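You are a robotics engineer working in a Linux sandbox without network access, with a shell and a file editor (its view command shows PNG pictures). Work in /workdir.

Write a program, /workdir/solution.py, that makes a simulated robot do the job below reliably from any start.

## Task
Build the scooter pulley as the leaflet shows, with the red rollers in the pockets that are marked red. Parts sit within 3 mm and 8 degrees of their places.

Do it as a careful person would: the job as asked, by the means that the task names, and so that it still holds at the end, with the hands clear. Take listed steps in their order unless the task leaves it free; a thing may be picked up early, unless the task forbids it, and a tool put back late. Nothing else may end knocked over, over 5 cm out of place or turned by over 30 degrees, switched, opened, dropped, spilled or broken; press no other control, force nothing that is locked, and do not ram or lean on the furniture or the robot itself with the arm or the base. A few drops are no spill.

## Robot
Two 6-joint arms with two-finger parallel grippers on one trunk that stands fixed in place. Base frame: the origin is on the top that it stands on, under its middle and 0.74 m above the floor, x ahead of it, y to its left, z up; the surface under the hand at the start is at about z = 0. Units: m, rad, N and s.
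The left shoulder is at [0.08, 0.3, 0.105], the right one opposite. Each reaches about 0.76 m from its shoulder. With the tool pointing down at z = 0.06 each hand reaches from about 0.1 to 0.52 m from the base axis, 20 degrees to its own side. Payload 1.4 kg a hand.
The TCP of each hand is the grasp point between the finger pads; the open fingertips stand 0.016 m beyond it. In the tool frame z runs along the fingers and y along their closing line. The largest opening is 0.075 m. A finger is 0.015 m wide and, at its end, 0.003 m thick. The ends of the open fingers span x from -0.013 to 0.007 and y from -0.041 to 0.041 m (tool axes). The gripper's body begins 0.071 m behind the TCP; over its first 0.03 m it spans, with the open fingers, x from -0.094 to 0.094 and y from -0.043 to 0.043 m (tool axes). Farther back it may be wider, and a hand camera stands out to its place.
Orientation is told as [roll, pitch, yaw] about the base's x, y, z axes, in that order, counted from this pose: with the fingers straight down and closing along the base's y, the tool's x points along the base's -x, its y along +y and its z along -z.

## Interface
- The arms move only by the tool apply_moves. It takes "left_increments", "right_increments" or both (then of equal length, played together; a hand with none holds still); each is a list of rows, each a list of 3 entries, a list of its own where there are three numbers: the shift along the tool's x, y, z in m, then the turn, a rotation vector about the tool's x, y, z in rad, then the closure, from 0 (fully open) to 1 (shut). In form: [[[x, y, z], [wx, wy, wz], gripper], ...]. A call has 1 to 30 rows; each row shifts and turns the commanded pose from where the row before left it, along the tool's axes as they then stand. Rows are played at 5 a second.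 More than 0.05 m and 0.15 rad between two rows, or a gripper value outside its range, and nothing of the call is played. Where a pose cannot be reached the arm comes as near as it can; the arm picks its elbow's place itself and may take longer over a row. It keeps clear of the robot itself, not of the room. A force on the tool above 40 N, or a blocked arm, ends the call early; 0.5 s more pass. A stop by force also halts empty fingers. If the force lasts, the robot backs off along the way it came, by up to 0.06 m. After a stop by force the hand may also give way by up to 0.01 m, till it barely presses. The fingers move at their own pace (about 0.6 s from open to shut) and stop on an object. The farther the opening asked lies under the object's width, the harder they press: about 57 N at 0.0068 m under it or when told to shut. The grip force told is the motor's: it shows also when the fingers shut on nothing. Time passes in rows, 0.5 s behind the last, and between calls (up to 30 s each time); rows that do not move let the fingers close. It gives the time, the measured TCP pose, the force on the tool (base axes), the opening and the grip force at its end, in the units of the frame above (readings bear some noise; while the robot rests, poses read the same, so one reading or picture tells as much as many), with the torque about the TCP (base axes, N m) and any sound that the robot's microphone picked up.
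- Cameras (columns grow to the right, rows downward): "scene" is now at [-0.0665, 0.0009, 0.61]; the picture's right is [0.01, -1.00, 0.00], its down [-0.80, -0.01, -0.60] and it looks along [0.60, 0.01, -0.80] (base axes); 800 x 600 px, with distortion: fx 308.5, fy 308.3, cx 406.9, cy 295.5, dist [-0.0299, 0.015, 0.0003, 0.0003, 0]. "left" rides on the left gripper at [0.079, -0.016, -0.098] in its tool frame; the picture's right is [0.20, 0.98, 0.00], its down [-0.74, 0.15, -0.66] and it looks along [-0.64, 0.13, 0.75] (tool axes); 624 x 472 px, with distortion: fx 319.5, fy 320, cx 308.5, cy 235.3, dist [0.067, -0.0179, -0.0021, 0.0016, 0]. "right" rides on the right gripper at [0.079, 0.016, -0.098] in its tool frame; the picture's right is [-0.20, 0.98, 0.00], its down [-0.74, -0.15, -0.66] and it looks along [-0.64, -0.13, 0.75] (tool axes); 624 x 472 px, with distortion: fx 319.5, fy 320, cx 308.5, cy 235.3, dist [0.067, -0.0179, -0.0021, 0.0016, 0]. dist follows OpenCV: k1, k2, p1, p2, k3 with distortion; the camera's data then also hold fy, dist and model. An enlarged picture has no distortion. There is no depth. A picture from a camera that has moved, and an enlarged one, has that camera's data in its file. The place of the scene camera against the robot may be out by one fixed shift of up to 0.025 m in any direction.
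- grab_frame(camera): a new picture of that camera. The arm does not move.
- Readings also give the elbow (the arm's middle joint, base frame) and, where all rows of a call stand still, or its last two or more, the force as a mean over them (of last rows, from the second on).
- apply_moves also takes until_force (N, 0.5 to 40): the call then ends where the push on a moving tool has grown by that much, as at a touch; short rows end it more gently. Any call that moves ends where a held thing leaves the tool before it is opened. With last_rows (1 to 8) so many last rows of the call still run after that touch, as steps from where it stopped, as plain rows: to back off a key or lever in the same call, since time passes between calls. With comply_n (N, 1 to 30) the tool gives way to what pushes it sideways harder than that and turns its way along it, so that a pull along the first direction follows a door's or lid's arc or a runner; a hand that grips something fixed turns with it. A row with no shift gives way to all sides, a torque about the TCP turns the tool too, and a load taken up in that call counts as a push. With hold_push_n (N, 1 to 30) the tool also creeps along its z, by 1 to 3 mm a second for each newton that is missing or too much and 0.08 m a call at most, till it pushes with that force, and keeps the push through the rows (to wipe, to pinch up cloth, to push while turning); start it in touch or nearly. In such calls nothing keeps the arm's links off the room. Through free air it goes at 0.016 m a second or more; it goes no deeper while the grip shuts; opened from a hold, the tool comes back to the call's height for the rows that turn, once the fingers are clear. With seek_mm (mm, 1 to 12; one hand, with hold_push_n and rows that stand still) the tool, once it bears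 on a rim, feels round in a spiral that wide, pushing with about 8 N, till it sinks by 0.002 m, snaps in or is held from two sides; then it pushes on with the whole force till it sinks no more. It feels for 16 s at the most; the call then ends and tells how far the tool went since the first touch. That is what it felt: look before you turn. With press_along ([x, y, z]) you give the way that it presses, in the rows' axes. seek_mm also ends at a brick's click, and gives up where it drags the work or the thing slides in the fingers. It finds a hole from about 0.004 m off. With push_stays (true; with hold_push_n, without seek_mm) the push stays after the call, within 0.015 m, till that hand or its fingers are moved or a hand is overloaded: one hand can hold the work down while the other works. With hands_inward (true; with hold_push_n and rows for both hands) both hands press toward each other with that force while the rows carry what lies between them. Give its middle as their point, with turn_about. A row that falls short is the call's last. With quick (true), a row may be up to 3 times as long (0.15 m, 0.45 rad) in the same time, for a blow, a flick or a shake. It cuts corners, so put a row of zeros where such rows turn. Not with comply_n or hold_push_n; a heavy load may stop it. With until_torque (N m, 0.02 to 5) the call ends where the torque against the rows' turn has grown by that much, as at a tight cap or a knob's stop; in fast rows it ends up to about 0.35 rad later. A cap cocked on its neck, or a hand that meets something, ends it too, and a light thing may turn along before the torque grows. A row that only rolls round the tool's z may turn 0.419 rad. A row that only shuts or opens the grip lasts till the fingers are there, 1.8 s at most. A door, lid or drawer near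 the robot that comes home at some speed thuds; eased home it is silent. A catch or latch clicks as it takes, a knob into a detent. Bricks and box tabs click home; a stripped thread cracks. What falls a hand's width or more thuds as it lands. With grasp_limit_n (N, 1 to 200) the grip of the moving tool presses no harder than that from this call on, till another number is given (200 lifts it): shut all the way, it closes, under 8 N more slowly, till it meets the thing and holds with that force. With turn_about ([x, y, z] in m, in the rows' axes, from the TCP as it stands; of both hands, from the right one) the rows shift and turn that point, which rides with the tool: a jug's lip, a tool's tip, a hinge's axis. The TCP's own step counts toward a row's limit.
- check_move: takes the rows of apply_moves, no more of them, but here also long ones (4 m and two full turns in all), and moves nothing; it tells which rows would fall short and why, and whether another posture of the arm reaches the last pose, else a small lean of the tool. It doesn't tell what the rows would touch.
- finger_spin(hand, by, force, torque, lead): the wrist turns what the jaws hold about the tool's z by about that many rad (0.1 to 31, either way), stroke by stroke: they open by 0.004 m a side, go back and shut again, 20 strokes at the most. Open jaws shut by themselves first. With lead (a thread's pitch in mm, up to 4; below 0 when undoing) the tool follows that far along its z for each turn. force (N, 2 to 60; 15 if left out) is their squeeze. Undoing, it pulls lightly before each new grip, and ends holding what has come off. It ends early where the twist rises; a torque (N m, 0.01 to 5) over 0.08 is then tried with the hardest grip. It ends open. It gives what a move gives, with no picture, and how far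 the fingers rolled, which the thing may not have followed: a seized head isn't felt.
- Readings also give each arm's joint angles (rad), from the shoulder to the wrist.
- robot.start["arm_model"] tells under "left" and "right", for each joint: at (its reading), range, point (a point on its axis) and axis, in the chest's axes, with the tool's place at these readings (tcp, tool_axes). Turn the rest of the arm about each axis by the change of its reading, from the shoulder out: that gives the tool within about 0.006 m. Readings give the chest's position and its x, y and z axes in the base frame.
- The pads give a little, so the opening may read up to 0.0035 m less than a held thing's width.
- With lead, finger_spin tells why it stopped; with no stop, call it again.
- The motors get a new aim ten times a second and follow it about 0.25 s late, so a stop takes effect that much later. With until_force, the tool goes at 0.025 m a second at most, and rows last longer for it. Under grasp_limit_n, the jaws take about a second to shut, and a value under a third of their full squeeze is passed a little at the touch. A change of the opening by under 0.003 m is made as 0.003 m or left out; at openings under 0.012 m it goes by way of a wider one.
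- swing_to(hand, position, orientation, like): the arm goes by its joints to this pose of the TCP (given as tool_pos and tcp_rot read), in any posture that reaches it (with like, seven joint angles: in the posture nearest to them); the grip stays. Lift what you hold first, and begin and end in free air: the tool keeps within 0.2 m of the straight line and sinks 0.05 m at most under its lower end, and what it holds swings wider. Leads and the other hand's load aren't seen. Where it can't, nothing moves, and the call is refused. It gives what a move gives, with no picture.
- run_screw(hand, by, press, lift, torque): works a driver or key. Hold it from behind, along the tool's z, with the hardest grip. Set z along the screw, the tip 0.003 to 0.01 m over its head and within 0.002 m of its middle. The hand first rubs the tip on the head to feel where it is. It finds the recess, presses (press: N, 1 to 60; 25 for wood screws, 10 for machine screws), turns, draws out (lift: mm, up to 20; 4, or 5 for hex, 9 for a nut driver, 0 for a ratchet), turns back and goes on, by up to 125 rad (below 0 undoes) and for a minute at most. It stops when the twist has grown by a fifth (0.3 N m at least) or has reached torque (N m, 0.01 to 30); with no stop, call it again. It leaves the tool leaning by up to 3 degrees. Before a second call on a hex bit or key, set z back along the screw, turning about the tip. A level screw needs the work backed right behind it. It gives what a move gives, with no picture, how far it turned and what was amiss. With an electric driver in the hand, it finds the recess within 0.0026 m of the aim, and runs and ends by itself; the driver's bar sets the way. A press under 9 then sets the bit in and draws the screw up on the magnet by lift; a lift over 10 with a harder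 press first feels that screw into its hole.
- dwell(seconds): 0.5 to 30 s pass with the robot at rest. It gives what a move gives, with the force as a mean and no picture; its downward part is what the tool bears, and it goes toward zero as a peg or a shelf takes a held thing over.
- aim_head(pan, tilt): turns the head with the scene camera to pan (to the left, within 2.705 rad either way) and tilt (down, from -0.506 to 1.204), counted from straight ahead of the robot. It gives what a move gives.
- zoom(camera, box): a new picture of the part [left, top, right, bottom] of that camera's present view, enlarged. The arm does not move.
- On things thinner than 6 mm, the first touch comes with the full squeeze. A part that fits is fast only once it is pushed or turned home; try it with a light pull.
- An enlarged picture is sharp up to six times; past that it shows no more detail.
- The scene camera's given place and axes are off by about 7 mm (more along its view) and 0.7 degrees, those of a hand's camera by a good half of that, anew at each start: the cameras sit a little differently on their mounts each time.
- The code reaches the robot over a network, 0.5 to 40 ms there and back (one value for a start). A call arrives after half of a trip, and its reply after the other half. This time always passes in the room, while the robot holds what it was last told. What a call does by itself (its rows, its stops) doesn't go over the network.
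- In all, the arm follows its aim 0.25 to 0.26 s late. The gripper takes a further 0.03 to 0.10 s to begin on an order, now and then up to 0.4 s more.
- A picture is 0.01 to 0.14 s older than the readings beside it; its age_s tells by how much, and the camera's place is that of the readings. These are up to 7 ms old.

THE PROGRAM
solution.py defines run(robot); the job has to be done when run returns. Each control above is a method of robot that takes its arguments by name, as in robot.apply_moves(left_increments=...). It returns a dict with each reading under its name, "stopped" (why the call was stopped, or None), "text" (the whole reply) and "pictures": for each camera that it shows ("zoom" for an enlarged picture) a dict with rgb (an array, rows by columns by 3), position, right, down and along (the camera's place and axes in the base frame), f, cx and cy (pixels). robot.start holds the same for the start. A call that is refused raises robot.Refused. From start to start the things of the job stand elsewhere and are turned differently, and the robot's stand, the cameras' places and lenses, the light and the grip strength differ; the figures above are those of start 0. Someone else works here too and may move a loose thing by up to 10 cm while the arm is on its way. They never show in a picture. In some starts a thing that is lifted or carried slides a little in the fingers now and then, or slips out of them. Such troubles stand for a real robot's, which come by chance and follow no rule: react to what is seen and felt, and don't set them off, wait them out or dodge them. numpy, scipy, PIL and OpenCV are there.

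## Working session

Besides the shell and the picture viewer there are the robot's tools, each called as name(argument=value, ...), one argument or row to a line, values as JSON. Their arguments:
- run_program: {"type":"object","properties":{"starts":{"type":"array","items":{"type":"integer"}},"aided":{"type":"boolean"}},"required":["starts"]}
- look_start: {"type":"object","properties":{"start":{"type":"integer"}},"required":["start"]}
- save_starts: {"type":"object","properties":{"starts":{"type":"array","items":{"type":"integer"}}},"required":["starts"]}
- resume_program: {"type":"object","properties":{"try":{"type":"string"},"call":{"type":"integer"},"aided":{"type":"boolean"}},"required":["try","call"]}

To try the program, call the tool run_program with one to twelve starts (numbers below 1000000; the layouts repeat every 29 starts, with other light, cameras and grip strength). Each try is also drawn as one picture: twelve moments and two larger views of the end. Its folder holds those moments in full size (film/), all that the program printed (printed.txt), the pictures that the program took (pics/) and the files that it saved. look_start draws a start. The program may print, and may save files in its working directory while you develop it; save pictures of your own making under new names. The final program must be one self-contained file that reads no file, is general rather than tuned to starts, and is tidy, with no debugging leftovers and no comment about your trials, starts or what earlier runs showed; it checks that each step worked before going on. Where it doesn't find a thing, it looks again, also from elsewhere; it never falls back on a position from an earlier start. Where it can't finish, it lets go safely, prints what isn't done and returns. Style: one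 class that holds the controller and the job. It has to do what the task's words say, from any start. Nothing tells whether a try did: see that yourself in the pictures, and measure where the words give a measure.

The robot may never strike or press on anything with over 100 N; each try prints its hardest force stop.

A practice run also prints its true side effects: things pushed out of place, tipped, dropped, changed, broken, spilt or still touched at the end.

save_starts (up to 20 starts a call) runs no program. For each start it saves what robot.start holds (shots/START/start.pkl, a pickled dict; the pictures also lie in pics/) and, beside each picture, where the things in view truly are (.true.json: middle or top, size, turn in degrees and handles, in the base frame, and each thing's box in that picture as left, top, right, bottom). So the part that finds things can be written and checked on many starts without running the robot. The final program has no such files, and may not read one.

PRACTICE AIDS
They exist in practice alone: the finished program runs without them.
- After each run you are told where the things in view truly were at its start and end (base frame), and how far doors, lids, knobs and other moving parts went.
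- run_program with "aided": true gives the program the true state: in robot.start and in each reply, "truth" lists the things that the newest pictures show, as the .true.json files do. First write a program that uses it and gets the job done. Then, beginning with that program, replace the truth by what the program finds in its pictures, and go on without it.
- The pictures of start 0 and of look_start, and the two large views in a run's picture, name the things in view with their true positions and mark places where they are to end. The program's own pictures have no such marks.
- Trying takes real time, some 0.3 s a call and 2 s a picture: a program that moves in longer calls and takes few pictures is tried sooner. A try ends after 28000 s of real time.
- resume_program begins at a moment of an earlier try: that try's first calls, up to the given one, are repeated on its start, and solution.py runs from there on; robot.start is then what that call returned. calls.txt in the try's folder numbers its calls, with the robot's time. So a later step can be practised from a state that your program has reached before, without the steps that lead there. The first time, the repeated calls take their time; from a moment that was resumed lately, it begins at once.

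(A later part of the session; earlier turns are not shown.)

```bash
cd /workdir; sed -n 1,330p src/60_class.py
```

```text
# ---------------------------------------------------------------- the controller and the job

class PulleyBuilder:
    def __init__(self, robot):
        self.robot = robot
        self.setbacks = (RuntimeError, robot.Refused)
        self.state = robot.start
        self.scene = view_of(robot.start["pictures"]["scene"])
        self.arms = [self.new_arm(name) for name in SIDE]
        self.random = np.random.default_rng(0)
        self.sheave = self.board = self.leaflet = self.outset = self.working = self.lost_at = None
        self.sheave_shape = sheave_shape()
        self.board_slack = BOARD_PULL
        self.reviewed = False
        self.open_seats = []
        self.built = []
        self.lying = []

    def new_arm(self, name):
        view, tool = view_of(self.state["pictures"][name]), told_pose(self.state, name)
        return Record(name=name, view=view, eye=inv(tool) @ view.told, command=tool, closure=0.0, held=None,
                      errors=np.zeros(len(ERROR_SPREADS)), calibrated=False, adrift=False,
                      bias=np.zeros(6), lag=np.array([0.0045, 0.013, 0.007, 0.0055, 0.007, 0.005]))

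    # ------------------------------------------------------------ moving

    def angles(self, arm):
        return told_angles(self.state, arm.name)

    def tool(self, arm):
        return tool_at(arm, self.angles(arm))

    def gap(self, arm):
        return self.state[arm.name + "_finger_gap"]

    def other(self, arm):
        return self.arms[arm is self.arms[0]]

    def play(self, arm, aims):
        """Commands rows of joint angles."""
        aims = np.clip(aims, LOWEST + 0.006, HIGHEST - 0.006)
        for first in range(0, len(aims), 30):
            rows = []
            for T in forward(arm.name, aims[first:first + 30]):
                step, arm.command = between(arm.command, T), T
                rows.append([step[:3].tolist(), step[3:].tolist(), arm.closure])
            self.state = self.robot.apply_moves(**{arm.name + "_increments": rows})
            if self.state["stopped"] or "out of reach" in self.state["text"]:
                arm.command, arm.bias, arm.adrift = forward(arm.name, self.angles(arm)), np.zeros(6), True
                raise RuntimeError(f"a move ended early: {self.state['stopped'] or 'out of reach'}")

    def settle(self, arm):
        """Rows add up small errors; a swing on the spot ties the robot's command to the one kept here."""
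        angles = np.clip(self.angles(arm), LOWEST + 0.01, HIGHEST - 0.01)
        T = forward(arm.name, angles)
        turn = Rotation.from_matrix(T[:3, :3] @ TOOL[:3, :3].T).as_euler("xyz")
        try:
            self.state = self.robot.swing_to(hand=arm.name, position=T[:3, 3].tolist(), orientation=turn.tolist(),
                                             like=as_told(angles, arm.name))
        except self.robot.Refused:
            if not arm.adrift:
                return
        arm.command, arm.bias, arm.adrift = T, np.zeros(6), False

    def aim(self, arm):
        return inverse(arm.name, arm.command)[0]

    def move(self, arm, legs, learn=0.0):
        """Moves through legs of (angles, stride, via). Each joint is aimed past its goal by what friction holds back.

        learn is the share of the miss at the end that is made up for in the moves to come.
        """
        at, aims = self.angles(arm), []
        for goal, stride, via in legs:
            way = goal - (at if via is None else curve(at, via, goal, np.array([[0.8]]))[0])
            heading = np.sign(way) * (np.abs(way) > arm.lag / 3)
            aims += aims[-1:]
            aims += list(paced(arm.name, aims[-1] if aims else self.aim(arm), goal + arm.bias + arm.lag * heading, stride, via))
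            at = goal
        self.play(arm, aims)
        arm.bias = np.clip(arm.bias + learn * np.clip(at - self.angles(arm), -0.03, 0.03), -0.06, 0.06)

    def relax(self, arm):
        """Takes the strain off the arm, so that the hand stays put when the fingers open."""
        self.move(arm, [(self.angles(arm), 0.01, None)])

    def set_gap(self, arm, gap):
        arm.closure = float(np.clip(1 - gap / 0.075, 0, 1))

    def grip(self, arm, gap):
        self.set_gap(arm, gap)
        self.play(arm, [self.aim(arm)] * 2)

    def pillars(self, without):
        things = [part_pillars(part.kind, part.T) for part in self.lying if part is not without]
        things += [part_pillars(part.kind, self.sheave @ part.T) - [0, 0, 0, 0.005 * (part.kind.rests is ROLLER_RESTS)]
                   for part in self.built]
        return np.concatenate(things + [carried(self.sheave, SHEAVE_PILLARS), carried(self.board, BOARD_PILLARS)])

    def bumps(self):
        return np.r_[self.pillars(None), carried(self.board, HOLDERS)]

    def clearance(self, arm, angles, gap, without=None, load=None):
        """How far the arm stays from everything but the part named; load: balls that the hand carries.

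        A hand that carries passes low over things, so its body is given more room.
        The other arm doesn't count while it is the one at work: it is parked before this one moves.
        """
        links, hand = arm_balls(arm, angles, gap)
        if load is not None:
            hand[..., 2 * len(FINGER_BALLS):, 3] += 0.012
            hand = np.concatenate([hand, carried(tool_at(arm, angles), load)], -2)
        whole, other = np.concatenate([links, hand], -2), self.other(arm)
        foot = pose(None, arm.errors[18:])
        stands = carried(foot, [[0, 0, 0.05, 0.055], [0.06, 0.3, 0.13, 0.055], [0.06, -0.3, 0.13, 0.055]])
        ground = BOARD_TOP * (self.board is None or on_board(self.board, hand[..., :3], hand[..., 3:] + 0.002))
        apart = [(hand[..., 2] - hand[..., 3] - ground).min(-1),
                 off_pillars(hand, stands),
                 off_pillars(whole, carried(foot, [[-0.01, 0, 0.7, 0.05]])),
                 off_balls(hand, links[..., :8, :])]
        if other is not self.working:
            apart += [off_balls(whole, np.concatenate(arm_balls(other, self.angles(other), self.gap(other)))) - 0.02]
        if self.leaflet is not None:
            apart += [off_pillars(hand, self.pillars(without)), off_leaflet(whole, self.leaflet)]
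        return np.min(apart, 0)

    def at_cruise(self, arm, angles):
        """The angles as far up toward the cruising height as the arm goes freely."""
        climb = CRUISE - tool_at(arm, angles)[2, 3]
        options = np.array([lifted(arm.name, angles, share * max(climb, 0), tilt)
                            for share in (1, 0.6, 0.3, 0) for tilt in (2, 0, 4)])
        free = np.minimum(self.clearance(arm, options, self.gap(arm)), 0.01)
        return options[np.argmax(free - (inverse(arm.name, forward(arm.name, options))[1] < 0.015))]

    def way_between(self, arm, start, end):
        """Angles to pass through, so that the arm keeps clear and the hand stays near the straight line."""
        gap = max(self.gap(arm), 0.075 * (1 - arm.closure))
        load = arm.held and load_balls(arm.held.kind, arm.held.T)
        shares = np.linspace(0, 1, 21)[:, None]
        ends = forward(arm.name, np.array([start, end]))[:, :3, 3]
        straight = ends[0] + shares * (ends[1] - ends[0])
        via, spread = (start + end) / 2, 0.05 + 0.2 * min(np.abs(end - start).max(), 1.5)
        for attempt in range(12):
            vias = via + spread * 0.8 ** attempt * np.r_[np.zeros((1, 6)), self.random.normal(size=(30, 6))]
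            angles = curve(start, vias, end, shares)
            T = forward(arm.name, angles)
            free = self.clearance(arm, angles, gap, load=load)
            outside = np.maximum(LOWEST + 0.02 - angles, angles - HIGHEST + 0.02).max(-1)
            outside = np.maximum(outside, 0.02 - inverse(arm.name, T)[1]).clip(0)
            stray = np.linalg.norm(T[..., :3, 3] - straight, axis=-1).max(-1)
            cost = (3000 * (0.025 - free).clip(0) ** 2 + 30 * outside).sum(-1) + 4 * stray
            cost += 0.3 * np.linalg.norm(vias - (start + end) / 2, axis=-1)
            best = np.argmin(cost)
            via = vias[best]
            clear = free[best].min() > min(0.012, free[best, [0, -1]].min() - 0.002) and not outside[best, 1:-1].any()
            if clear and (attempt > 2 or stray[best] < 0.02):
                return via
        if free[best].min() < min(0.002, free[best, 0] - 0.001):
            raise RuntimeError("there is no clear way for the arm")
        return via

    def rise(self, arm):
        self.move(arm, [(self.at_cruise(arm, self.angles(arm)), 0.02, None)])
        self.settle(arm)

    def travel(self, arm, goal):
        """Up, across and down to the goal's angles."""
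        if arm.adrift:
            self.rise(arm)
        start, end = self.at_cruise(arm, self.angles(arm)), self.at_cruise(arm, goal)
        via = self.way_between(arm, start, end)
        self.move(arm, [(start, 0.02, None), (end, 0.03 if arm.held else 0.045, via)])
        self.settle(arm)
        if np.abs(goal - end).max() > 1e-4:
            self.move(arm, [(goal, 0.012, None)])

    def skim(self, arm, route, goal):
        """Angles that take the held part along a route as low as the arm clears everything; None where it can't."""
        load, balls = arm.held.T[:3, 3], load_balls(arm.held.kind, arm.held.T)
        lengths = np.linalg.norm(np.diff(route, axis=0), axis=1)
        count = int(lengths.sum() / 0.008) + 10
        route, run = resampled(route, lengths, count), np.linspace(0, lengths.sum(), count)
        postures = self.angles(arm) + np.r_[[[0]], eased(count - 1)] * (goal - self.angles(arm))
        heights = np.arange(0.02, 0.15, 0.004)
        angles, room = bearing_load(arm, postures, load, np.stack([np.insert(route, 2, height, 1) for height in heights]))
        free = np.array([self.clearance(arm, level, self.gap(arm), load=balls) for level in angles]) > SKIM
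        free &= off_pillars(carried(tool_at(arm, angles), balls), carried(self.board, HOLDERS)) > SKIM / 3
        lowest = heights[np.argmax(free, 0)]
        apart = (np.abs(run - run[:, None]) - 0.008).clip(0)
        angles, room = bearing_load(arm, postures, load, np.c_[route, (lowest - 1.5 * apart).max(1)])
        if room.min() > 0.005 and self.clearance(arm, angles, self.gap(arm), load=balls).min() > SKIM / 2:
            return angles
        return None

    def carry(self, arm, goal):
        """Brings the held part to the goal's angles slowly and low, so that little happens if it slips out."""
        if arm.adrift or np.abs(arm.bias).max() > 0.02:
            self.settle(arm)
        ends = np.array([(tool_at(arm, angles) @ arm.held.T)[:2, 3] for angles in (self.angles(arm), goal)])
        for route in open_route(self.board, self.bumps(), *ends, arm.held.kind.size), ends:
            way = self.skim(arm, route, goal)
            if way is not None:
                self.follow(arm, np.r_[[self.angles(arm)], way, [goal]])
                self.settle(arm)
                return
        self.travel(arm, goal)

    def follow(self, arm, way):
        """Moves along a line of angles at a slow and even pace."""
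        T = forward(arm.name, way)
        rows = np.maximum(np.linalg.norm(np.diff(T[:, :3, 3], axis=0), axis=1) / 0.009, turn_between(T[1:], T[:-1]) / 0.09)
        way = resampled(way, rows, int(rows.sum()) + 3)
        self.play(arm, (way + arm.bias + arm.lag * np.tanh(np.gradient(way, axis=0) / 0.002))[1:])

    def land(self, arm, goal, near=0.0012, hop=0.013):
        """Comes down on the goal's angles from a little above, till the readings agree."""
        for _ in range(4):
            self.move(arm, [(run_up(arm.name, goal, hop), 0.01, None), (goal, 0.006, None)], learn=0.4)
            miss = (self.tool(arm) - tool_at(arm, goal))[:3, 3]
            if np.linalg.norm(miss * [1, 1, 0.4]) < near:
                break

    def park(self, arm):
        """Folds the arm where it neither hides the board from the scene camera nor is near it."""
        now = self.angles(arm)
        options = np.array([[turn, shoulder, elbow, -shoulder - elbow - 0.35, 0, 0] for turn in np.arange(-2, 2.1, 0.2)
                            for shoulder, elbow in ((-0.6, 0.6), (-0.3, 0.5), (-0.05, 0.45))])
        cost = 0.02 * np.abs(options - now).sum(1) + 100 * (0.04 - self.clearance(arm, options, self.gap(arm))).clip(0)
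        if self.board is not None:
            balls = np.concatenate(arm_balls(arm, options, self.gap(arm)), -2)
            spots = board_spots(self.board, 0.03)
            cost += 10 * in_shade(self.scene.camera[:3, 3], spots, balls).mean(1)
            cost -= 2 * np.linalg.norm(balls[..., None, :2] - spots[:, :2], axis=-1).min(-1).mean(-1) - options[:, 1]
        goal = options[np.argmin(cost)]
        if np.abs(goal - now).max() > 0.1:
            self.travel(arm, goal)
        if arm is self.working:
            self.working = None

    def park_both(self):
        for arm in sorted(self.arms, key=lambda arm: arm is not self.working):
            self.park(arm)

    # ------------------------------------------------------------ looking

    def zoom(self, camera, wide, points):
        """An enlarged picture that holds the points (camera's axes)."""
        pixels = np.clip(project(wide, points), 0, wide.size)
        low, high = pixels.min(0), pixels.max(0)
        half = wide.size / 2 * np.clip(((high - low) / wide.size).max(), 1 / 6, 0.9)
        middle = np.clip((low + high) / 2, half, wide.size - half)
        box = [int(edge) for edge in np.r_[middle - half, middle + half]]
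        return view_of(self.robot.zoom(camera=camera, box=box)["pictures"]["zoom"])

    def scene_look(self, points):
        view = self.zoom("scene", self.scene, apply(inv(self.scene.camera), points))
        view.camera = self.scene.camera
        return view

    def overview(self):
        """The scene camera's whole picture, with the balls of the arms that stand in it."""
        view = view_of(self.robot.grab_frame(camera="scene")["pictures"]["scene"])
        view.camera, view.arms = self.scene.camera, self.both_arms()
        return view

    def both_arms(self):
        return np.concatenate([balls for arm in self.arms for balls in arm_balls(arm, self.angles(arm), self.gap(arm))])

    def hand_look(self, arm, points):
        camera = self.tool(arm) @ arm.eye
        view = self.zoom(arm.name, arm.view, apply(inv(camera), points))
        view.camera, view.screens = camera, apply(inv(arm.eye), fingers_shape(self.gap(arm)).faces)
        return view

    def find_sheave(self):
        """Finds the sheave, its marks, the board and the leaflet with the scene camera."""
        for place in grey_discs(self.scene, BOARD_TOP + 0.02, 5):
            view = self.scene_look(ball_round(place, 0.07))
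            guesses = [pose(rz(yaw), place - 0.02 * UP) for yaw in np.radians(range(0, 120, 5))]
            fits = best_fit(view, self.sheave_shape, guesses, 0.02, keep=4, height=0.03, shift=0.03, tilt=0.02)
            fit = max(fits, key=lambda f: f.share)
            marked = marked_pockets(view, fit.seen)
            if fit.share < 0.45 or len(marked) != RED.count:
                continue
            drop = (BOARD_TOP - fit.T[2, 3]) * UP
            self.scene.camera = shifted(self.scene.camera, drop)
            self.sheave = pose(rz(yaw_of(fit.T)), fit.T[:3, 3] + drop)
            self.sheave_shape, self.open_seats = sheave_shape(marked), seats_of(marked)
            self.board = levelled(find_board(self.scene, self.sheave).T, BOARD_TOP)
            self.leaflet = levelled(find_leaflet(self.scene, self.board).T, 0)
            return True
        return False

    def find_work(self):
        """Looks for the sheave as things stand, then with the arms folded, then with the head turned."""
        pan, tilt = self.state["head pan, tilt"]
        turns = [0, 0.4, -0.4]
        while not self.find_sheave():
            if not turns:
                raise RuntimeError("no sheave with three red marks is to be seen")
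            self.park_both()
            self.state = self.robot.aim_head(pan=pan + turns.pop(0), tilt=tilt)
            self.scene = view_of(self.robot.grab_frame(camera="scene")["pictures"]["scene"])

    def map_sheave(self, spot):
        """Finds the sheave near a spot with the scene camera, so that it agrees with the rest of the map."""
        guesses = [pose(rz(yaw_of(self.sheave) + yaw), np.r_[spot[:2], BOARD_TOP]) for yaw in (0, -0.05, 0.05)]
        fits = best_fit(self.scene_look(ball_round(spot + 0.02 * UP, 0.09)), self.pulley(), guesses, 0.028)
        best = max(fits, key=lambda fit: fit.share)
        self.sheave = levelled(best.T if best.share > 0.4 else guesses[0], BOARD_TOP)

    def follow_board(self, pull):
        """Finds the sheave, the board and the parts again, after they went along with any share of a pull."""
        self.park_both()
        self.map_sheave(apply(self.board, FIXTURE) + pull / 2)
        self.outset = self.overview()
        before, self.board = self.board, levelled(find_board(self.outset, self.sheave).T, BOARD_TOP)
        for part in self.lying:
            part.T = self.board @ inv(before) @ part.T
        self.survey()

    def missing(self, kind):
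        return sum(s.kind is kind for s in self.open_seats) - sum(part.kind is kind for part in self.lying)

    def known(self, view, kind, pixel):
        """Whether a line of sight leads to something that is on the map already."""
        things = [(self.sheave @ part.T, part.kind) for part in self.built if part.kind is kind]
        things += [(part.T, part.kind) for part in self.lying]
        balls = [np.r_[T[:3, 3], 0.7 * max(other.size, kind.size)] for T, other in things]
        if kind is RED:
```

```bash
cd /workdir; sed -n 331,640p src/60_class.py
```

```text
            balls += [np.r_[mark, 0.006] for mark in apply(self.sheave, arc(0.05, 0.023, count=6))]
        if kind.colour is None:
            balls.append(np.r_[apply(self.sheave, 0.02 * UP), 0.052])
        balls = carried(inv(view.camera), np.reshape(balls, (-1, 4)))
        return (np.linalg.norm(np.cross(balls[:, :3], unit(rays(view, pixel))), axis=1) < balls[:, 3]).any()

    def built_at(self, kind, T):
        """Whether a part that is seen at T is one of those built in."""
        return any(np.linalg.norm((self.sheave @ part.T - T)[:3, 3]) < 0.013 for part in self.built if part.kind is kind)

    def levels_under(self, view, kind, pixel):
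        """The heights of what may bear a part that is seen at this pixel: the pulley, the board or the table."""
        def place(level):
            return onto_level(view, view.camera, pixel, level + 0.008)[0]

        tops = [0.031] if self.plate() else [0.043, 0.028] if kind is PLATE else [0.0225, 0.017, 0.01]
        levels = [BOARD_TOP + top for top in tops if self.on_sheave(place(BOARD_TOP + top))]
        if not (levels and self.on_sheave(place(BOARD_TOP))):
            levels.insert(0, BOARD_TOP * on_board(self.board, place(BOARD_TOP)))
        return levels

    def identify(self, view, kind, pixel, askew=True):
        """The best fit of a part at this pixel, whatever bears it; lying any way, or else only as it should."""
        fits = []
        for level in self.levels_under(view, kind, pixel):
            fit = spot(view, kind, pixel, kind.rests if askew else kind.rests[:1], level)
            fits.append(tumbled(view, kind, fit, pixel, level) if askew else fit)
            if self.on_sheave(fits[-1].T[:3, 3]) and not (kind.colour or view.changes):
                fits[-1].quality -= FLATTERY
        return favourite(fits, 1)

    def on_sheave(self, point):
        return np.linalg.norm(point[:2] - self.sheave[:2, 3]) < 0.05

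    def plate(self):
        return next((part for part in self.built if part.kind is PLATE), None)

    def solids(self, parts):
        """The faces of parts, in the sheave's frame."""
        return [shape(apply(part.T, part.kind.shape.faces)) for part in parts]

    def pulley(self):
        return joined(self.sheave_shape, *self.solids(self.built))

    def screened(self, view):
        """The view, told of the pulley and of the leaflet that stand in its way."""
        faces = np.r_[apply(self.sheave, self.pulley().faces), apply(self.leaflet, fan(LEAFLET.lines[:, 0]).faces)]
        return behind(view, apply(inv(view.camera), faces))

    def gather(self, views, kind, margin=0.0):
        """Adds the parts of a kind that pictures show to the map; a boss only if it stands, as any block looks like one that lies."""
        found = []
        for view in map(self.screened, views if self.missing(kind) else []):
            pixels = [pixel for pixel in candidates(view, kind, self.board, margin) if not self.known(view, kind, pixel)]
            found += [(self.identify(view, kind, pixel, kind is not BOSS), view) for pixel in pixels[:kind.count + 4]]
        for fit, view in sorted(found, key=lambda pair: -pair[0].quality):
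            new = not self.known(view, kind, project(view, fit.seen[:3, 3])) and not self.built_at(kind, fit.T)
            drawn = off_leaflet(np.r_[fit.T[:3, 3], -0.003][None], self.leaflet) < 0
            if new and not drawn and fit.quality > kind.enough and self.missing(kind) > 0:
                self.lying.append(Record(kind=kind, T=fit.T, quality=fit.quality))

    def survey(self):
        """Maps the parts on the board with the scene camera; those on the pulley or behind an arm stay on the map."""
        self.park_both()
        self.lying = [part for part in self.lying if self.on_sheave(part.T[:3, 3])
                      or in_shade(self.scene.camera[:3, 3], part.T[None, :3, 3], self.both_arms())[0]]
        views = [self.scene_look(apply(self.board, [[x + dx, y, 0.01] for dx in (-0.13, 0.13) for y in (-0.15, 0.15)]))
                 for x in (-0.24, 0, 0.24)]
        for kind in (PLATE, RED, YELLOW, SHOE, BOSS):
            self.gather(views, kind)

    def search(self, kind):
        """Looks for parts that aren't on the map: on the board and round it, then with the hands' cameras.

        While one of the kind is at hand, the hands look only at the pulley, where a stray part would be in the way.
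        """
        if self.working:
            self.survey()
        if self.missing(kind) and not kind.colour:
            self.trace(kind)
        for cell in board_spots(self.board, 0.3, ASTRAY) if kind.colour else []:
            if self.missing(kind) and inside(self.scene, project(self.scene, apply(inv(self.scene.camera), cell))):
                self.gather([self.scene_look(cell + arc(0.2, 0, count=8))], kind, ASTRAY)
        cells, arms = board_spots(self.board, 0.12, ASTRAY / 2), self.both_arms()
        unseen = np.mean([in_shade(self.scene.camera[:3, 3], cells + shift, arms) for shift in arc(0.05, 0, count=6)], 0)
        far = np.linalg.norm(cells - (self.sheave[:3, 3] if self.lost_at is None else self.lost_at), axis=1)
        for k, cell in enumerate([apply(self.sheave, 0.02 * UP), *cells[np.argsort(far - 0.3 * unseen)]]):
            if not self.missing(kind) or k and self.at_hand(kind):
                return
            arm = self.visit(cell)
            if arm and not k and not kind.colour:
                self.confirm(arm, self.seats_for(kind)[0], unsure=True)
            if arm:
                self.gather([self.hand_look(arm, cell + arc(0.13, 0, count=8))], kind, ASTRAY)
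        if not self.at_hand(kind):
            raise RuntimeError(f"no {kind.name} is to be seen")

    def trace(self, kind):
        """Looks for a grey part, which no colour gives away, wherever the scene has changed since the job began."""
        now, fits = self.overview(), []
        now.mask = changed_pixels(self.outset, now)
        places = patches(now, kind.size, 50)
        shaded = in_shade(now.camera[:3, 3], places, np.r_[now.arms, self.outset.arms])
        for place in places[on_board(self.board, places, ASTRAY) & ~shaded][:4]:
            view = self.screened(self.scene_look(ball_round(place, kind.size + 0.03)))
            view.changes = now
            fits.append(self.identify(view, kind, project(view, apply(inv(view.camera), place))))
        if fits and favourite(fits, 1).quality > 0.9 * kind.enough:
            self.lying.append(Record(kind=kind, T=favourite(fits, 1).T, quality=favourite(fits, 1).quality))

    def stations(self, arm, middle, roll, tilt=0.1, lean=0.0, back=0.2):
        """Angles, the least tilted first, from which the hand's camera sees a point and the arm keeps clear."""
        options = []
        for more in np.arange(0, 0.8, 0.1):
            R = rz(bearing_of(arm.name, middle)) @ ry(-tilt - more) @ rx(lean) @ upright(roll)
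            T = pose(R, middle - R @ (arm.eye[:3, 3] + back * unit(np.array([-0.42, 0.1 * SIDE[arm.name], 0.9]))))
            options.append(shifted(T, max(0, back - 0.09 - T[2, 3]) * UP))
        angles, room = angles_for(arm, np.array(options))
        return angles[(room > 0.05) & (self.clearance(arm, angles, 0.075) > 0.015)]

    def visit(self, middle):
        """Brings a hand's camera to where it looks down on a point; gives the arm, if one gets there."""
        for arm in sorted(self.arms, key=lambda arm: (arm is not self.working, not arm.calibrated)):
            options = np.concatenate([self.stations(arm, middle, roll)[:1] for roll in np.linspace(-1.8, 1.8, 9)])
            if len(options):
                self.engage(arm)
                steepness = unit((tool_at(arm, options) @ arm.eye)[:, :3, 3] - middle)[:, 2]
                cost = np.abs(options - self.angles(arm)).sum(1) + 20 * (0.8 - steepness).clip(0)
                self.set_gap(arm, 0.075)
                self.travel(arm, options[np.argmin(cost)])
                return arm
        return None

    def calibrate(self, arm):
        """Learns where the camera sits by the fingers and how the joints are off, from sights of the sheave."""
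        self.set_gap(arm, 0.075)
        if self.other(arm).calibrated:
            arm.errors[18:] = self.other(arm).errors[18:]
            self.map_sheave(apply(self.board, FIXTURE))
        middle, sights, fingers_found = apply(self.sheave, 0.02 * UP), [], False
        for stance in ((0, 0.1, 0, 0.215), (1.1, 0, 0.2, 0.19), (1.7, 0.35, -0.1, 0.19),
                       (-0.3, 0.4, 0, 0.19), (-1.1, 0, -0.2, 0.19), (-1.7, 0.35, 0.1, 0.19)):
            for angles in self.stations(arm, middle, *stance)[:1]:
                self.travel(arm, angles)
                view = self.hand_look(arm, np.r_[ball_round(middle, 0.065 if sights else 0.09), self.fingertips(arm)])
                fingers_found = fingers_found or self.find_fingers(arm, view)
                fit = best_slide(view, self.pulley(), self.sheave, 0.02 if sights else 0.06)
                if fit.share > 0.45:
                    sights.append((self.angles(arm), fit.seen))
                    arm.errors = calibrated(arm, sights, levelled(self.sheave, BOARD_TOP))
        if len(sights) < 3 or not fingers_found:
            raise RuntimeError("the hand's camera does not find the sheave and the fingers")
        arm.calibrated = True

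    def fingertips(self, arm):
        half = self.gap(arm) / 2 + 0.012
        return apply(self.tool(arm), [[-0.01, y, z] for y in (-half, half) for z in (-0.015, 0.02)])

    def find_fingers(self, arm, view):
        """Learns from a picture of the open fingers where the camera sits; whether they showed well enough."""
        fingers, told = fingers_shape(self.gap(arm)), inv(arm.eye)
        slides = [slide_search(view, fingers, pose(told[:3, :3], farther * told[:3, 3]), 0.028, grid=0.0008)
                  for farther in np.linspace(0.85, 1.15, 13)]
        fits = [fit_pose(view, fingers, seen, loose(0.005, 0.005), spreads=(0.002, 0.0012, 0.0007, 0.0004, 0.00025))
                for seen, _ in sorted(slides, key=lambda found: -found[1])[:3]]
        fit = max(fits, key=lambda fit: fit.share)
        if fit.share < 0.55:
            return False
        arm.eye = inv(fit.T)
        view.camera, view.screens = self.tool(arm) @ arm.eye, apply(fit.T, fingers.faces)
        return True

    # ------------------------------------------------------------ planning

    def pose_costs(self, arm, T, gap, heights, without=None):
        """How awkward tool poses are, together with the way up from them; infinite where they can't be used."""
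        flat = T.reshape(-1, 4, 4)
        cost = np.full(len(flat), np.inf)
        angles, room = angles_for(arm, flat)
        open_to = np.nonzero((room > 0.025) & (flat[:, 2, 2] < -0.33))[0]
        if len(open_to):
            above = np.array([lifted(arm.name, angles[open_to], height, tilt) for height, tilt in heights])
            room = np.minimum(room[open_to], inverse(arm.name, forward(arm.name, above))[1].min(0))
            free = self.clearance(arm, above, gap, without).min(0)
            cost[open_to] = np.where((room > 0.025) & (free > -0.001), 1.5 * (slant(arm, flat[open_to]) - 0.45) ** 2
                                     + 2 * (1 - room / 0.12).clip(0) + 3 * (1 - free / 0.004).clip(0), np.inf)
        return cost.reshape(T.shape[:-2])

    def pick_costs(self, arm, part, T, gap):
        """How awkward it is to take a part at tool poses T; more so where something hides it from the camera."""
        eyes, middle = (T @ arm.eye)[..., None, :3, 3] + HOVER * UP, part.T[:3, 3]
        line = np.insert(middle + np.linspace(0.15, 0.9, 12)[:, None] * (eyes - middle), 3, 0, -1)
        blind = off_pillars(line, self.pillars(part)) < 0
        return self.pose_costs(arm, T, gap, ((0, 0), (0.012, 2), (HOVER, 2)), part) + self.detour(arm, T) + 10 * blind

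    def place_poses(self, kind, seats, grasps, height):
        """Tool poses by grasp, seat and turn of the part."""
        targets = np.array([shifted(self.sheave @ s.T, height(s) * UP) for s in seats])
        return targets[:, None] @ kind.alike @ grasps[:, None, None]

    def place_costs(self, arm, kind, seats, grasps, width):
        """How awkward it is to fit a part. A shoe pushes the plate away a little, so the notch farthest out comes first."""
        T = self.place_poses(kind, seats, grasps, lambda s: s.release + 0.002)
        rise = max(seats[0].entry - seats[0].release, 0.015 * (kind is PLATE))
        cost = self.pose_costs(arm, T, width + 0.005, ((0, 0), (rise + 0.004, 0), (rise + 0.02, 2)))
        if kind is SHOE:
            outward = np.array([notch_offset(self.plate().T, place)[:1] for place in seats])
            cost += 250 * (slant(arm, T) - 0.9).clip(0) ** 2 + 2000 * (outward.max() - outward)
        return cost

    def detour(self, arm, T):
        """A cost for how far tool poses are turned from the present one."""
        return turn_between(T, self.tool(arm)) * 0.1 + turn_between(T, self.tool(arm)).clip(0, 0.4)

    def direct_plans(self, arm, parts):
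        """For each part, the least awkward way to take it straight to a seat; what no relay could spare isn't counted."""
        kind = parts[0].kind
        grasps, width = grasps_of(kind)
        placing = {one.name: self.place_costs(one, kind, self.seats_for(kind), grasps, width).min((1, 2)) for one in self.arms}
        least = min(100, *[placing[one.name].min() + NEW_ARM_COST * (not one.calibrated) for one in self.arms])
        for part in parts:
            T = part.T @ kind.alike @ grasps[:, None]
            cost = self.pick_costs(arm, part, T, width + FIT.spare) + placing[arm.name][:, None] - least
            yield cheapest(arm, part, T, cost, width, FIT)

    def relay_plans(self, arm, parts):
        """Ways to pick a part up, so as to set it down where and how it can be taken to a seat."""
        for part in parts:
            for T, width in carrying_grasps(part):
                cost = self.pick_costs(arm, part, T, width + RELAY.spare) + righting_costs(part.kind, inv(part.T) @ T)
                yield cheapest(arm, part, T, cost + RELAY_COST, width, RELAY)

    def far_plans(self, arm, parts):
        """Ways to bring in a part that lies beyond the reach of level fingers; the plate only from its holder.

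        Where the part seems to float, the stretched arm sags by that much, and has that much less room.
        """
        for part in parts:
            ground = BOARD_TOP * on_board(self.board, part.T[:3, 3]) + PLATE.rests[0].height * (part.kind is PLATE)
            sunk = pose(None, np.clip(ground - underside(part), -0.008, 0.004) * UP)
            if part.kind is not PLATE:
                for T, width, cost in stretching_grasps(part, bearing_of(arm.name, part.T[:3, 3])):
                    cost += self.pick_costs(arm, part, sunk @ T, width + STRETCH.spare)
                    yield cheapest(arm, part, T, cost, width, STRETCH)
            elif beside_pillars(part.T[None, :3, 3], carried(self.board, HOLDERS[:1]))[0] < 0:
                for T, lead in scooping_grasps(part):
                    cost = sum(self.pick_costs(arm, part, sunk @ there, 0.003 + SCOOP.spare) for there in (T, T @ lead))
                    yield cheapest(arm, part, T, cost, 0.003, SCOOP, lead)

    def freeing_plans(self, arm, parts):
        """Ways to get a small part out of a tight place: as deep, and across as narrow a side, as can be."""
        for part in parts:
            for T, width in pinching_grasps(part) if part.kind is not PLATE else []:
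                above = T[:, 2] @ np.r_[FINGERTIP, 1] - part.T[2, 3]
                cost = self.pick_costs(arm, part, T, width + FREE.spare) + 1000 * above + 400 * width
                yield cheapest(arm, part, T, cost, width, FREE)

    def plans(self, arms, parts):
        """Ways to pick up these parts; the clumsier ones are worked out only where the others won't do."""
        plans = []
        for ways in (self.direct_plans, self.relay_plans, self.far_plans, self.freeing_plans):
            plans += [plan for arm in arms for plan in ways(arm, parts)]
            if min(plan.cost for plan in plans) < (RELAY_COST if ways == self.direct_plans else np.inf):
                break
        return plans

    def plan(self, arms, parts):
        """The best way to pick up one of these parts."""
        best = min(self.plans(arms, parts), key=lambda plan: plan.cost)
        if best.cost == np.inf:
            raise RuntimeError(f"the {parts[0].kind.name} is out of reach")
        return best

    def release_pose(self, arm):
        """Where and how to let the held part go on the board, so that it is best picked up again."""
        held, kind, manner, count = arm.held, arm.held.kind, arm.held.plan.manner, 4000
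        spots = board_spots(self.board, 0.015)
        spots = spots[(beside_pillars(spots, self.bumps()) > kind.size + 0.02) & on_board(self.board, spots, -kind.size - 0.02)]
        yaws, pitches = self.random.uniform([0, -0.8], [2 * np.pi, 0.7], (count, 2)).T
        taken_at, rolls = held.source @ held.plan.grasp, self.random.uniform(-0.2, 0.2, count)
        hands = axis_turns(0, rolls) @ axis_turns(1, pitches / 4) @ taken_at if manner.low else TOOL @ axis_turns(1, pitches)
        R = (axis_turns(2, yaws) @ hands @ held.T)[:, :3, :3]
        spots, (lies, cost) = self.random.choice(spots, count), settling(kind, R)
        poses = standing(kind, R, spots)
        tools = poses @ inv(held.T)
        cost += 3 * np.linalg.norm(spots - self.sheave[:3, 3], axis=1) + 2 * ~on_board(self.board, spots, -0.05)
        usable = np.argsort(cost + 100 * (angles_for(arm, tools)[1] < 0.05))[:400]
        leaving = tools[usable] @ np.array([[np.eye(4)], [held.plan.lead]])
        cost = cost[usable] + self.pose_costs(arm, leaving, held.width + manner.parting, ((0.001, 0), (HOVER, 2))).max(0)
        parts = [Record(kind=kind, T=standing(kind, lies[[k]], spots[[k]])[0], release=poses[k], cost=paid)
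                 for paid, k in sorted(zip(cost, usable))[:30] if paid < np.inf]
        if not parts:
            return pose((taken_at @ held.T)[:3, :3], held.source[:3, 3])
        return min(self.plans(self.arms, parts), key=lambda plan: min(plan.cost, 50) + 0.5 * plan.part.cost).part.release

    def seats_for(self, kind):
        return [place for place in self.open_seats if place.kind is kind]
```

```bash
cd /workdir; sed -n 1,260p src/70_job.py
```

```text
    # ------------------------------------------------------------ picking

    def sight(self, arm, part):
        """Looks at a lying part with the hand's camera and corrects its pose."""
        kind = part.kind
        view = self.screened(self.hand_look(arm, ball_round(part.T[:3, 3], kind.size + 0.016)))
        guesses = [pose(rz(yaw) @ part.T[:3, :3], part.T[:3, 3] + rise * UP) for rise in (0, 0.006) for yaw in (0, -0.15, 0.15)]
        fit = favourite([rate(view, kind, *best_fit(view, kind.shape, [T], 0.014, height=0.003)) for T in guesses], 1.03)
        fit = favourite([fit, self.identify(view, kind, project(view, fit.seen[:3, 3]))])
        if fit.quality < kind.enough or self.built_at(kind, fit.T):
            self.forget(part)
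            raise RuntimeError(f"the {kind.name} is no longer where it was seen")
        part.T = fit.T

    def forget(self, part):
        self.lying = [other for other in self.lying if other is not part]
        self.lost_at = part.T[:3, 3]

    def approach(self, plan):
        """Hovers over the part and looks, till the plan that follows from the picture suits the hand's pose."""
        arm, part = plan.arm, plan.part
        for _ in range(4):
            self.set_gap(arm, plan.width + max(FIT.spare, plan.manner.spare))
            expected = part.T @ plan.grasp @ plan.lead
            self.travel(arm, lifted(arm.name, angles_for(arm, expected)[0], HOVER))
            self.sight(arm, part)
            plan = self.plan([arm], [part])
            if (np.abs(between(expected, part.T @ plan.grasp @ plan.lead)) < np.repeat([0.012, 0.3], 3)).all():
                return plan
        raise RuntimeError(f"the pose of the {part.kind.name} is unclear")

    def reach_for(self, plan):
        """Shuts the fingers on the part; a little higher if they stop too wide, on what it lies in.

        A stretched arm has play, so it looks once more from just above.
        """
        arm, part, manner = plan.arm, plan.part, plan.manner
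        goal, middle = part.T @ plan.grasp, part.T[:3, 3]
        if manner is STRETCH:
            self.land(arm, raised(arm.name, angles_for(arm, goal)[0], 0.012), 0.003)
            self.sight(arm, part)
            goal = shifted(goal, (part.T[:3, 3] - middle).clip(-0.006, 0.006))
            plan.grasp = inv(part.T) @ goal
        self.set_gap(arm, plan.width + manner.spare)
        for higher in (0, 0.0025, 0.005):
            if higher:
                self.grip(arm, plan.width + manner.spare)
            T = shifted(goal, higher * shallower(goal))
            self.land(arm, angles_for(arm, T @ plan.lead)[0])
            if manner.press:
                self.move(arm, [(angles_for(arm, shifted(T, -manner.press * shallower(T)))[0], 0.004, None)])
            self.grip(arm, 0)
            if self.gap(arm) < plan.width + 0.0005 or manner is SCOOP:
                return

    def pick(self, plan):
        plan = self.approach(plan)
        arm, part, kind = plan.arm, plan.part, plan.part.kind
        self.reach_for(plan)
        self.forget(part)
        turn, narrowest = plan.grasp[:3, :3].T, plan.width
        if plan.manner.low:
            turn = squared_up(kind, turn)
        if plan.manner is FREE:
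            usual = grasps_of(kind)[0]
            turn, narrowest = usual[len(usual) // 2, :3, :3].T, min(width for _, width in kind.spans) / 1000
        taken = pose(turn, (inv(self.tool(arm)) @ part.T)[:3, 3] * [1, 0, 1])
        arm.held = Record(kind=kind, T=taken, taken=taken, width=self.gap(arm) + 0.001, source=part.T, plan=plan,
                          fits=plan.manner is FIT)
        if not max(narrowest - 0.004, 0.001) < self.gap(arm) < plan.width + 0.0005:
            self.let_go(arm)
            raise RuntimeError(f"the fingers did not get the {kind.name}")

    def holds(self, arm):
        return self.gap(arm) > min(0.009, arm.held.plan.width - 0.002)

    def check_grip(self, arm):
        held = arm.held
        if not self.holds(arm):
            raise RuntimeError(f"the fingers have lost the {held.kind.name}")
        if held.fits and abs(self.gap(arm) - held.width) > 0.003:
            held.fits = False
            raise RuntimeError(f"the {held.kind.name} has turned in the fingers")

    def fetch(self, kind):
        """Picks up a part of this kind, unless it proves to be seated or the board has to come nearer first."""
        if self.missing(kind):
            self.search(kind)
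        if not self.seats_for(kind) or self.found_seated(kind):
            return
        parts = self.at_hand(kind)
        try:
            arm = self.plan(self.arms, parts).arm
        except RuntimeError:
            middle = parts[0].T[:3, 3]
            if far_off(middle) and on_board(self.board, middle) and self.board_slack > BOARD_PULL / 2:
                self.draw_board()
                return
            arm = self.visit(middle)
            if arm:
                self.sight(arm, parts[0])
            arm = self.plan(self.arms, parts).arm
        self.engage(arm)
        self.pick(self.plan([arm], parts))

    def draw_board(self):
        """Pulls the board a little nearer, by a block of the sheave's fixture, and maps it anew."""
        poses, way = board_grasps(self.board)
        gap, pull = 0.036, self.board_slack * way
        costs = np.array([sum(self.pose_costs(arm, T, gap, ((0, 0), (HOVER, 2))) for T in (poses, shifted(poses, pull)))
                          + 10 * np.abs(angles_for(arm, poses)[0][:, 4]) for arm in self.arms])
        if costs.min() == np.inf or apply(shifted(self.board, pull), BOARD.lines)[..., 0].min() < 0.1:
            raise RuntimeError("a part is out of reach, and the board can't be drawn nearer")
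        j, k = np.unravel_index(np.argmin(costs), costs.shape)
        arm, before = self.arms[j], self.board[:3, 3]
        self.engage(arm)
        self.set_gap(arm, gap)
        self.travel(arm, lifted(arm.name, angles_for(arm, poses[k])[0], HOVER))
        self.see_sheave(self.hand_look(arm, ball_round(apply(self.sheave, 0.02 * UP), 0.065)))
        self.land(arm, angles_for(arm, shifted(poses[k], self.sheave[:3, 3] - apply(self.board, FIXTURE)))[0])
        self.grip(arm, 0)
        try:
            self.haul(arm, way, self.board_slack)
        finally:
            self.relax(arm)
            self.grip(arm, gap)
            self.follow_board(pull)
            self.board_slack -= np.linalg.norm(self.board[:3, 3] - before)

    def haul(self, arm, way, length):
        """Draws what the fingers hold along by nearly this length; the soft arm has to be aimed well ahead of it."""
        start = self.tool(arm)
        for ahead in np.arange(length, length + 0.05, 0.005):
            if self.gap(arm) < 0.01:
                raise RuntimeError("the fingers have no hold of the board")
            self.move(arm, [(angles_for(arm, shifted(start, ahead * way))[0], 0.003, None)])
            if (apply(self.tool(arm), FINGERTIP) - apply(start, FINGERTIP)) @ way > length - 0.003:
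                return

    def at_hand(self, kind):
        """The parts of a kind to choose from; those that lie on the pulley have to go first."""
        parts = [part for part in self.lying if part.kind is kind]
        return [part for part in parts if self.on_sheave(part.T[:3, 3])] or parts

    def engage(self, arm):
        if self.working is self.other(arm):
            self.park(self.working)
        self.working = arm
        if not arm.calibrated:
            self.calibrate(arm)

    # ------------------------------------------------------------ measuring at the sheave

    def see_load(self, arm, view):
        """Measures the held part, which may have slid or turned in the plane between the fingers.

        The plate may also have spun on its hub. A shoe is a little nearer than it looks, as its edges are rounded.
        """
        def fit_from(T):
            return rate(view, kind, fit_in_room(view, kind.shape, T, level_prior(T, **spreads)))

        held, kind, flat = arm.held, arm.held.kind, pose(rx(np.pi / 2))
        view = Record(**{**vars(view), "camera": flat @ arm.eye})
        T, spreads = flat @ held.taken, dict(shift=0.0015, height=0.0004, tilt=0.012, yaw=0.04)
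        turns = [0] if kind.rests is ROLLER_RESTS else np.arange(-0.45, 0.46, 0.075)
        slid = best_fit(view, kind.shape, [pose(rz(turn) @ T[:3, :3], T[:3, 3]) for turn in turns], 0.009, **spreads)
        slid += best_fit(view, kind.shape, [T], 0.009, **spreads) if kind is SHOE else []
        kept = fit_from(T)
        for fit in slid:
            rate(view, kind, fit).quality *= 1 - 0.25 * (kind is SHOE) * turn_between(fit.T, T)
        best = favourite([kept] + [fit for fit in slid if fit.quality > kind.enough])
        if kind is PLATE:
            best = favourite([best] + [fit_from(best.T @ pose(rz(spin))) for spin in (-0.1, -0.05, 0.05, 0.1)], 1.03)
        if best is not kept or kind is PLATE and turn_between(best.T, T) > 0.04:
            held.taken = inv(flat) @ best.T
        held.T = shifted(inv(flat) @ best.T, 0.0015 * (kind is SHOE) * unit(arm.eye[:3, 3] * [1, 0, 1]))
        return best

    def see_sheave(self, view, covers=()):
        """Corrects the poses of the sheave and of the plate on it; the parts built in and the covers hide some of them."""
        whole = joined(self.sheave_shape, *self.solids([*self.built, *covers]))
        level = levelled(self.sheave, BOARD_TOP)
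        fit, = best_fit(view, whole, [level], 0.007, tilt=0.01, yaw=0.05)
        for yaw in (0, 0.2, -0.2, 0.4, -0.4):
            if fit.share < 0.55:
                other = best_slide(view, whole, level @ pose(rz(yaw)), 0.02)
                fit = other if other.share > fit.share + 0.07 * (yaw != 0) else fit
        if fit.share < 0.4:
            raise RuntimeError("the sheave is no longer where it was seen")
        self.sheave = fit.T
        others = [part for part in self.built if part.kind is not PLATE]
        view.screens = np.r_[view.screens, apply(fit.seen, joined(self.sheave_shape, *self.solids(others)).faces)]
        if self.plate():
            self.see_plate(view, covers, yaw_of(inv(level) @ fit.T))
        return fit

    def see_plate(self, view, covers, turned):
        """Corrects the plate's pose on the sheave. If no notch shows, the sheave is taken to have turned under it."""
        def fit_from(T):
            T = self.sheave @ T
            return rate(view, PLATE, fit_in_room(view, covered, T, level_prior(T, 0.002, 0.0003, 0.01, spread), 0.0008))

        plate = self.plate()
        covered = joined(PLATE.shape, *[moved(inv(plate.T), solid) for solid in self.solids(covers)])
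        level = levelled(plate.T, PLATE_HEIGHT)
        points, along = seen_outline(view, covered, inv(view.camera) @ self.sheave @ level, view.screens, 0.001)
        notch_shows = (np.abs((unit(points) * along).sum(1)) > 0.8).sum() >= 8
        yaws, spread = ((0, -0.035, 0.035, -0.07, 0.07), 0.03) if notch_shows else ([-turned], 0.0003)
        best = favourite([fit_from(level @ pose(rz(yaw))) for yaw in yaws], 1.02)
        if any(arm.held for arm in self.arms):
            level = levelled(inv(self.sheave) @ best.T, PLATE_HEIGHT)
            guesses = [tipped(level, place, angle) for place in self.seats_for(SHOE) for angle in (0.06, 0.14, 0.22)]
            best = favourite([best] + [fit_from(T) for T in guesses], 1.04)
        plate.T = inv(self.sheave) @ best.T
        view.screens = np.r_[view.screens, apply(best.seen, PLATE.shape.faces)]

    def look_in_hand(self, arm):
        """Measures the sheave and the held part in one picture."""
        self.check_grip(arm)
        held = arm.held
        load = ball_round(apply(self.tool(arm), held.T[:3, 3]), held.kind.size + 0.005)
        view = self.hand_look(arm, np.r_[apply(self.sheave, arc(0.054, 0.024, count=12)), load])
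        self.see_sheave(behind(view, apply(inv(arm.eye) @ held.T, held.kind.shape.faces)))
        self.see_load(arm, self.screened(view))

    def inspect(self, arm, place, unsure=False):
        """The pose, in the sheave's frame, of the part in or askew on this seat; None if none is to be seen there."""
        kind = place.kind
        view = self.hand_look(arm, apply(self.sheave, np.r_[arc(0.056, 0.02, count=12), arc(0.053, 0.048, count=12)]))
        self.see_sheave(view, [Record(kind=kind, T=place.home)])
        home = self.sheave @ place.home
        spreads = dict(shift=place.play[0], height=place.play[1], tilt=0.003 if kind is BOSS else 0.03, yaw=0.05)
        guesses = [shifted(home, height * UP) for height in np.arange(0, place.entry - place.home[2, 3] + 0.002, 0.002)]
        fits = [fit_in_room(view, kind.shape, home, level_prior(home, **spreads))]
        fit = favourite([rate(view, kind, fit) for fit in fits + best_fit(view, kind.shape, guesses, 0.005, **spreads)], 1.25)
        if kind.colour and fit.quality < 0.5:
            fit = favourite([fit, self.identify(view, kind, project(view, fit.seen[:3, 3]))], 1.4)
        if fit.quality < (0.46 + FLATTERY if unsure and not kind.colour else 0.9 * kind.enough):
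            return None
        return inv(self.sheave) @ fit.T

    # ------------------------------------------------------------ placing

    def choose_seat(self, arm):
        """The seat for the held part, and the part's pose over it in the sheave's frame: None if it can't get there."""
        kind, grasps = arm.held.kind, inv(arm.held.T)[None]
        seats = self.seats_for(kind)
        cost = self.place_costs(arm, kind, seats, grasps, arm.held.width)[0]
        detours = self.detour(arm, self.place_poses(kind, seats, grasps, lambda s: s.entry))[0]
        j, k = np.unravel_index(np.argmin(detours if self.on_posts(arm) else cost + 0.3 * detours), cost.shape)
        return seats[j], seats[j].T @ kind.alike[k] if arm.held.fits and cost[j, k] < np.inf else None

    def on_posts(self, arm):
        """Whether the hand holds the plate down between the posts."""
        x, y, z = self.carried_pose(arm)[:3, 3]
        return arm.held.kind is PLATE and np.hypot(x, y) < 0.008 and z < 0.04

    def propped(self, arm):
        """Whether the hand holds the plate with some of its rim well above the seat."""
        rim = apply(self.carried_pose(arm), arc(PLATE.size, 0, count=12))
```

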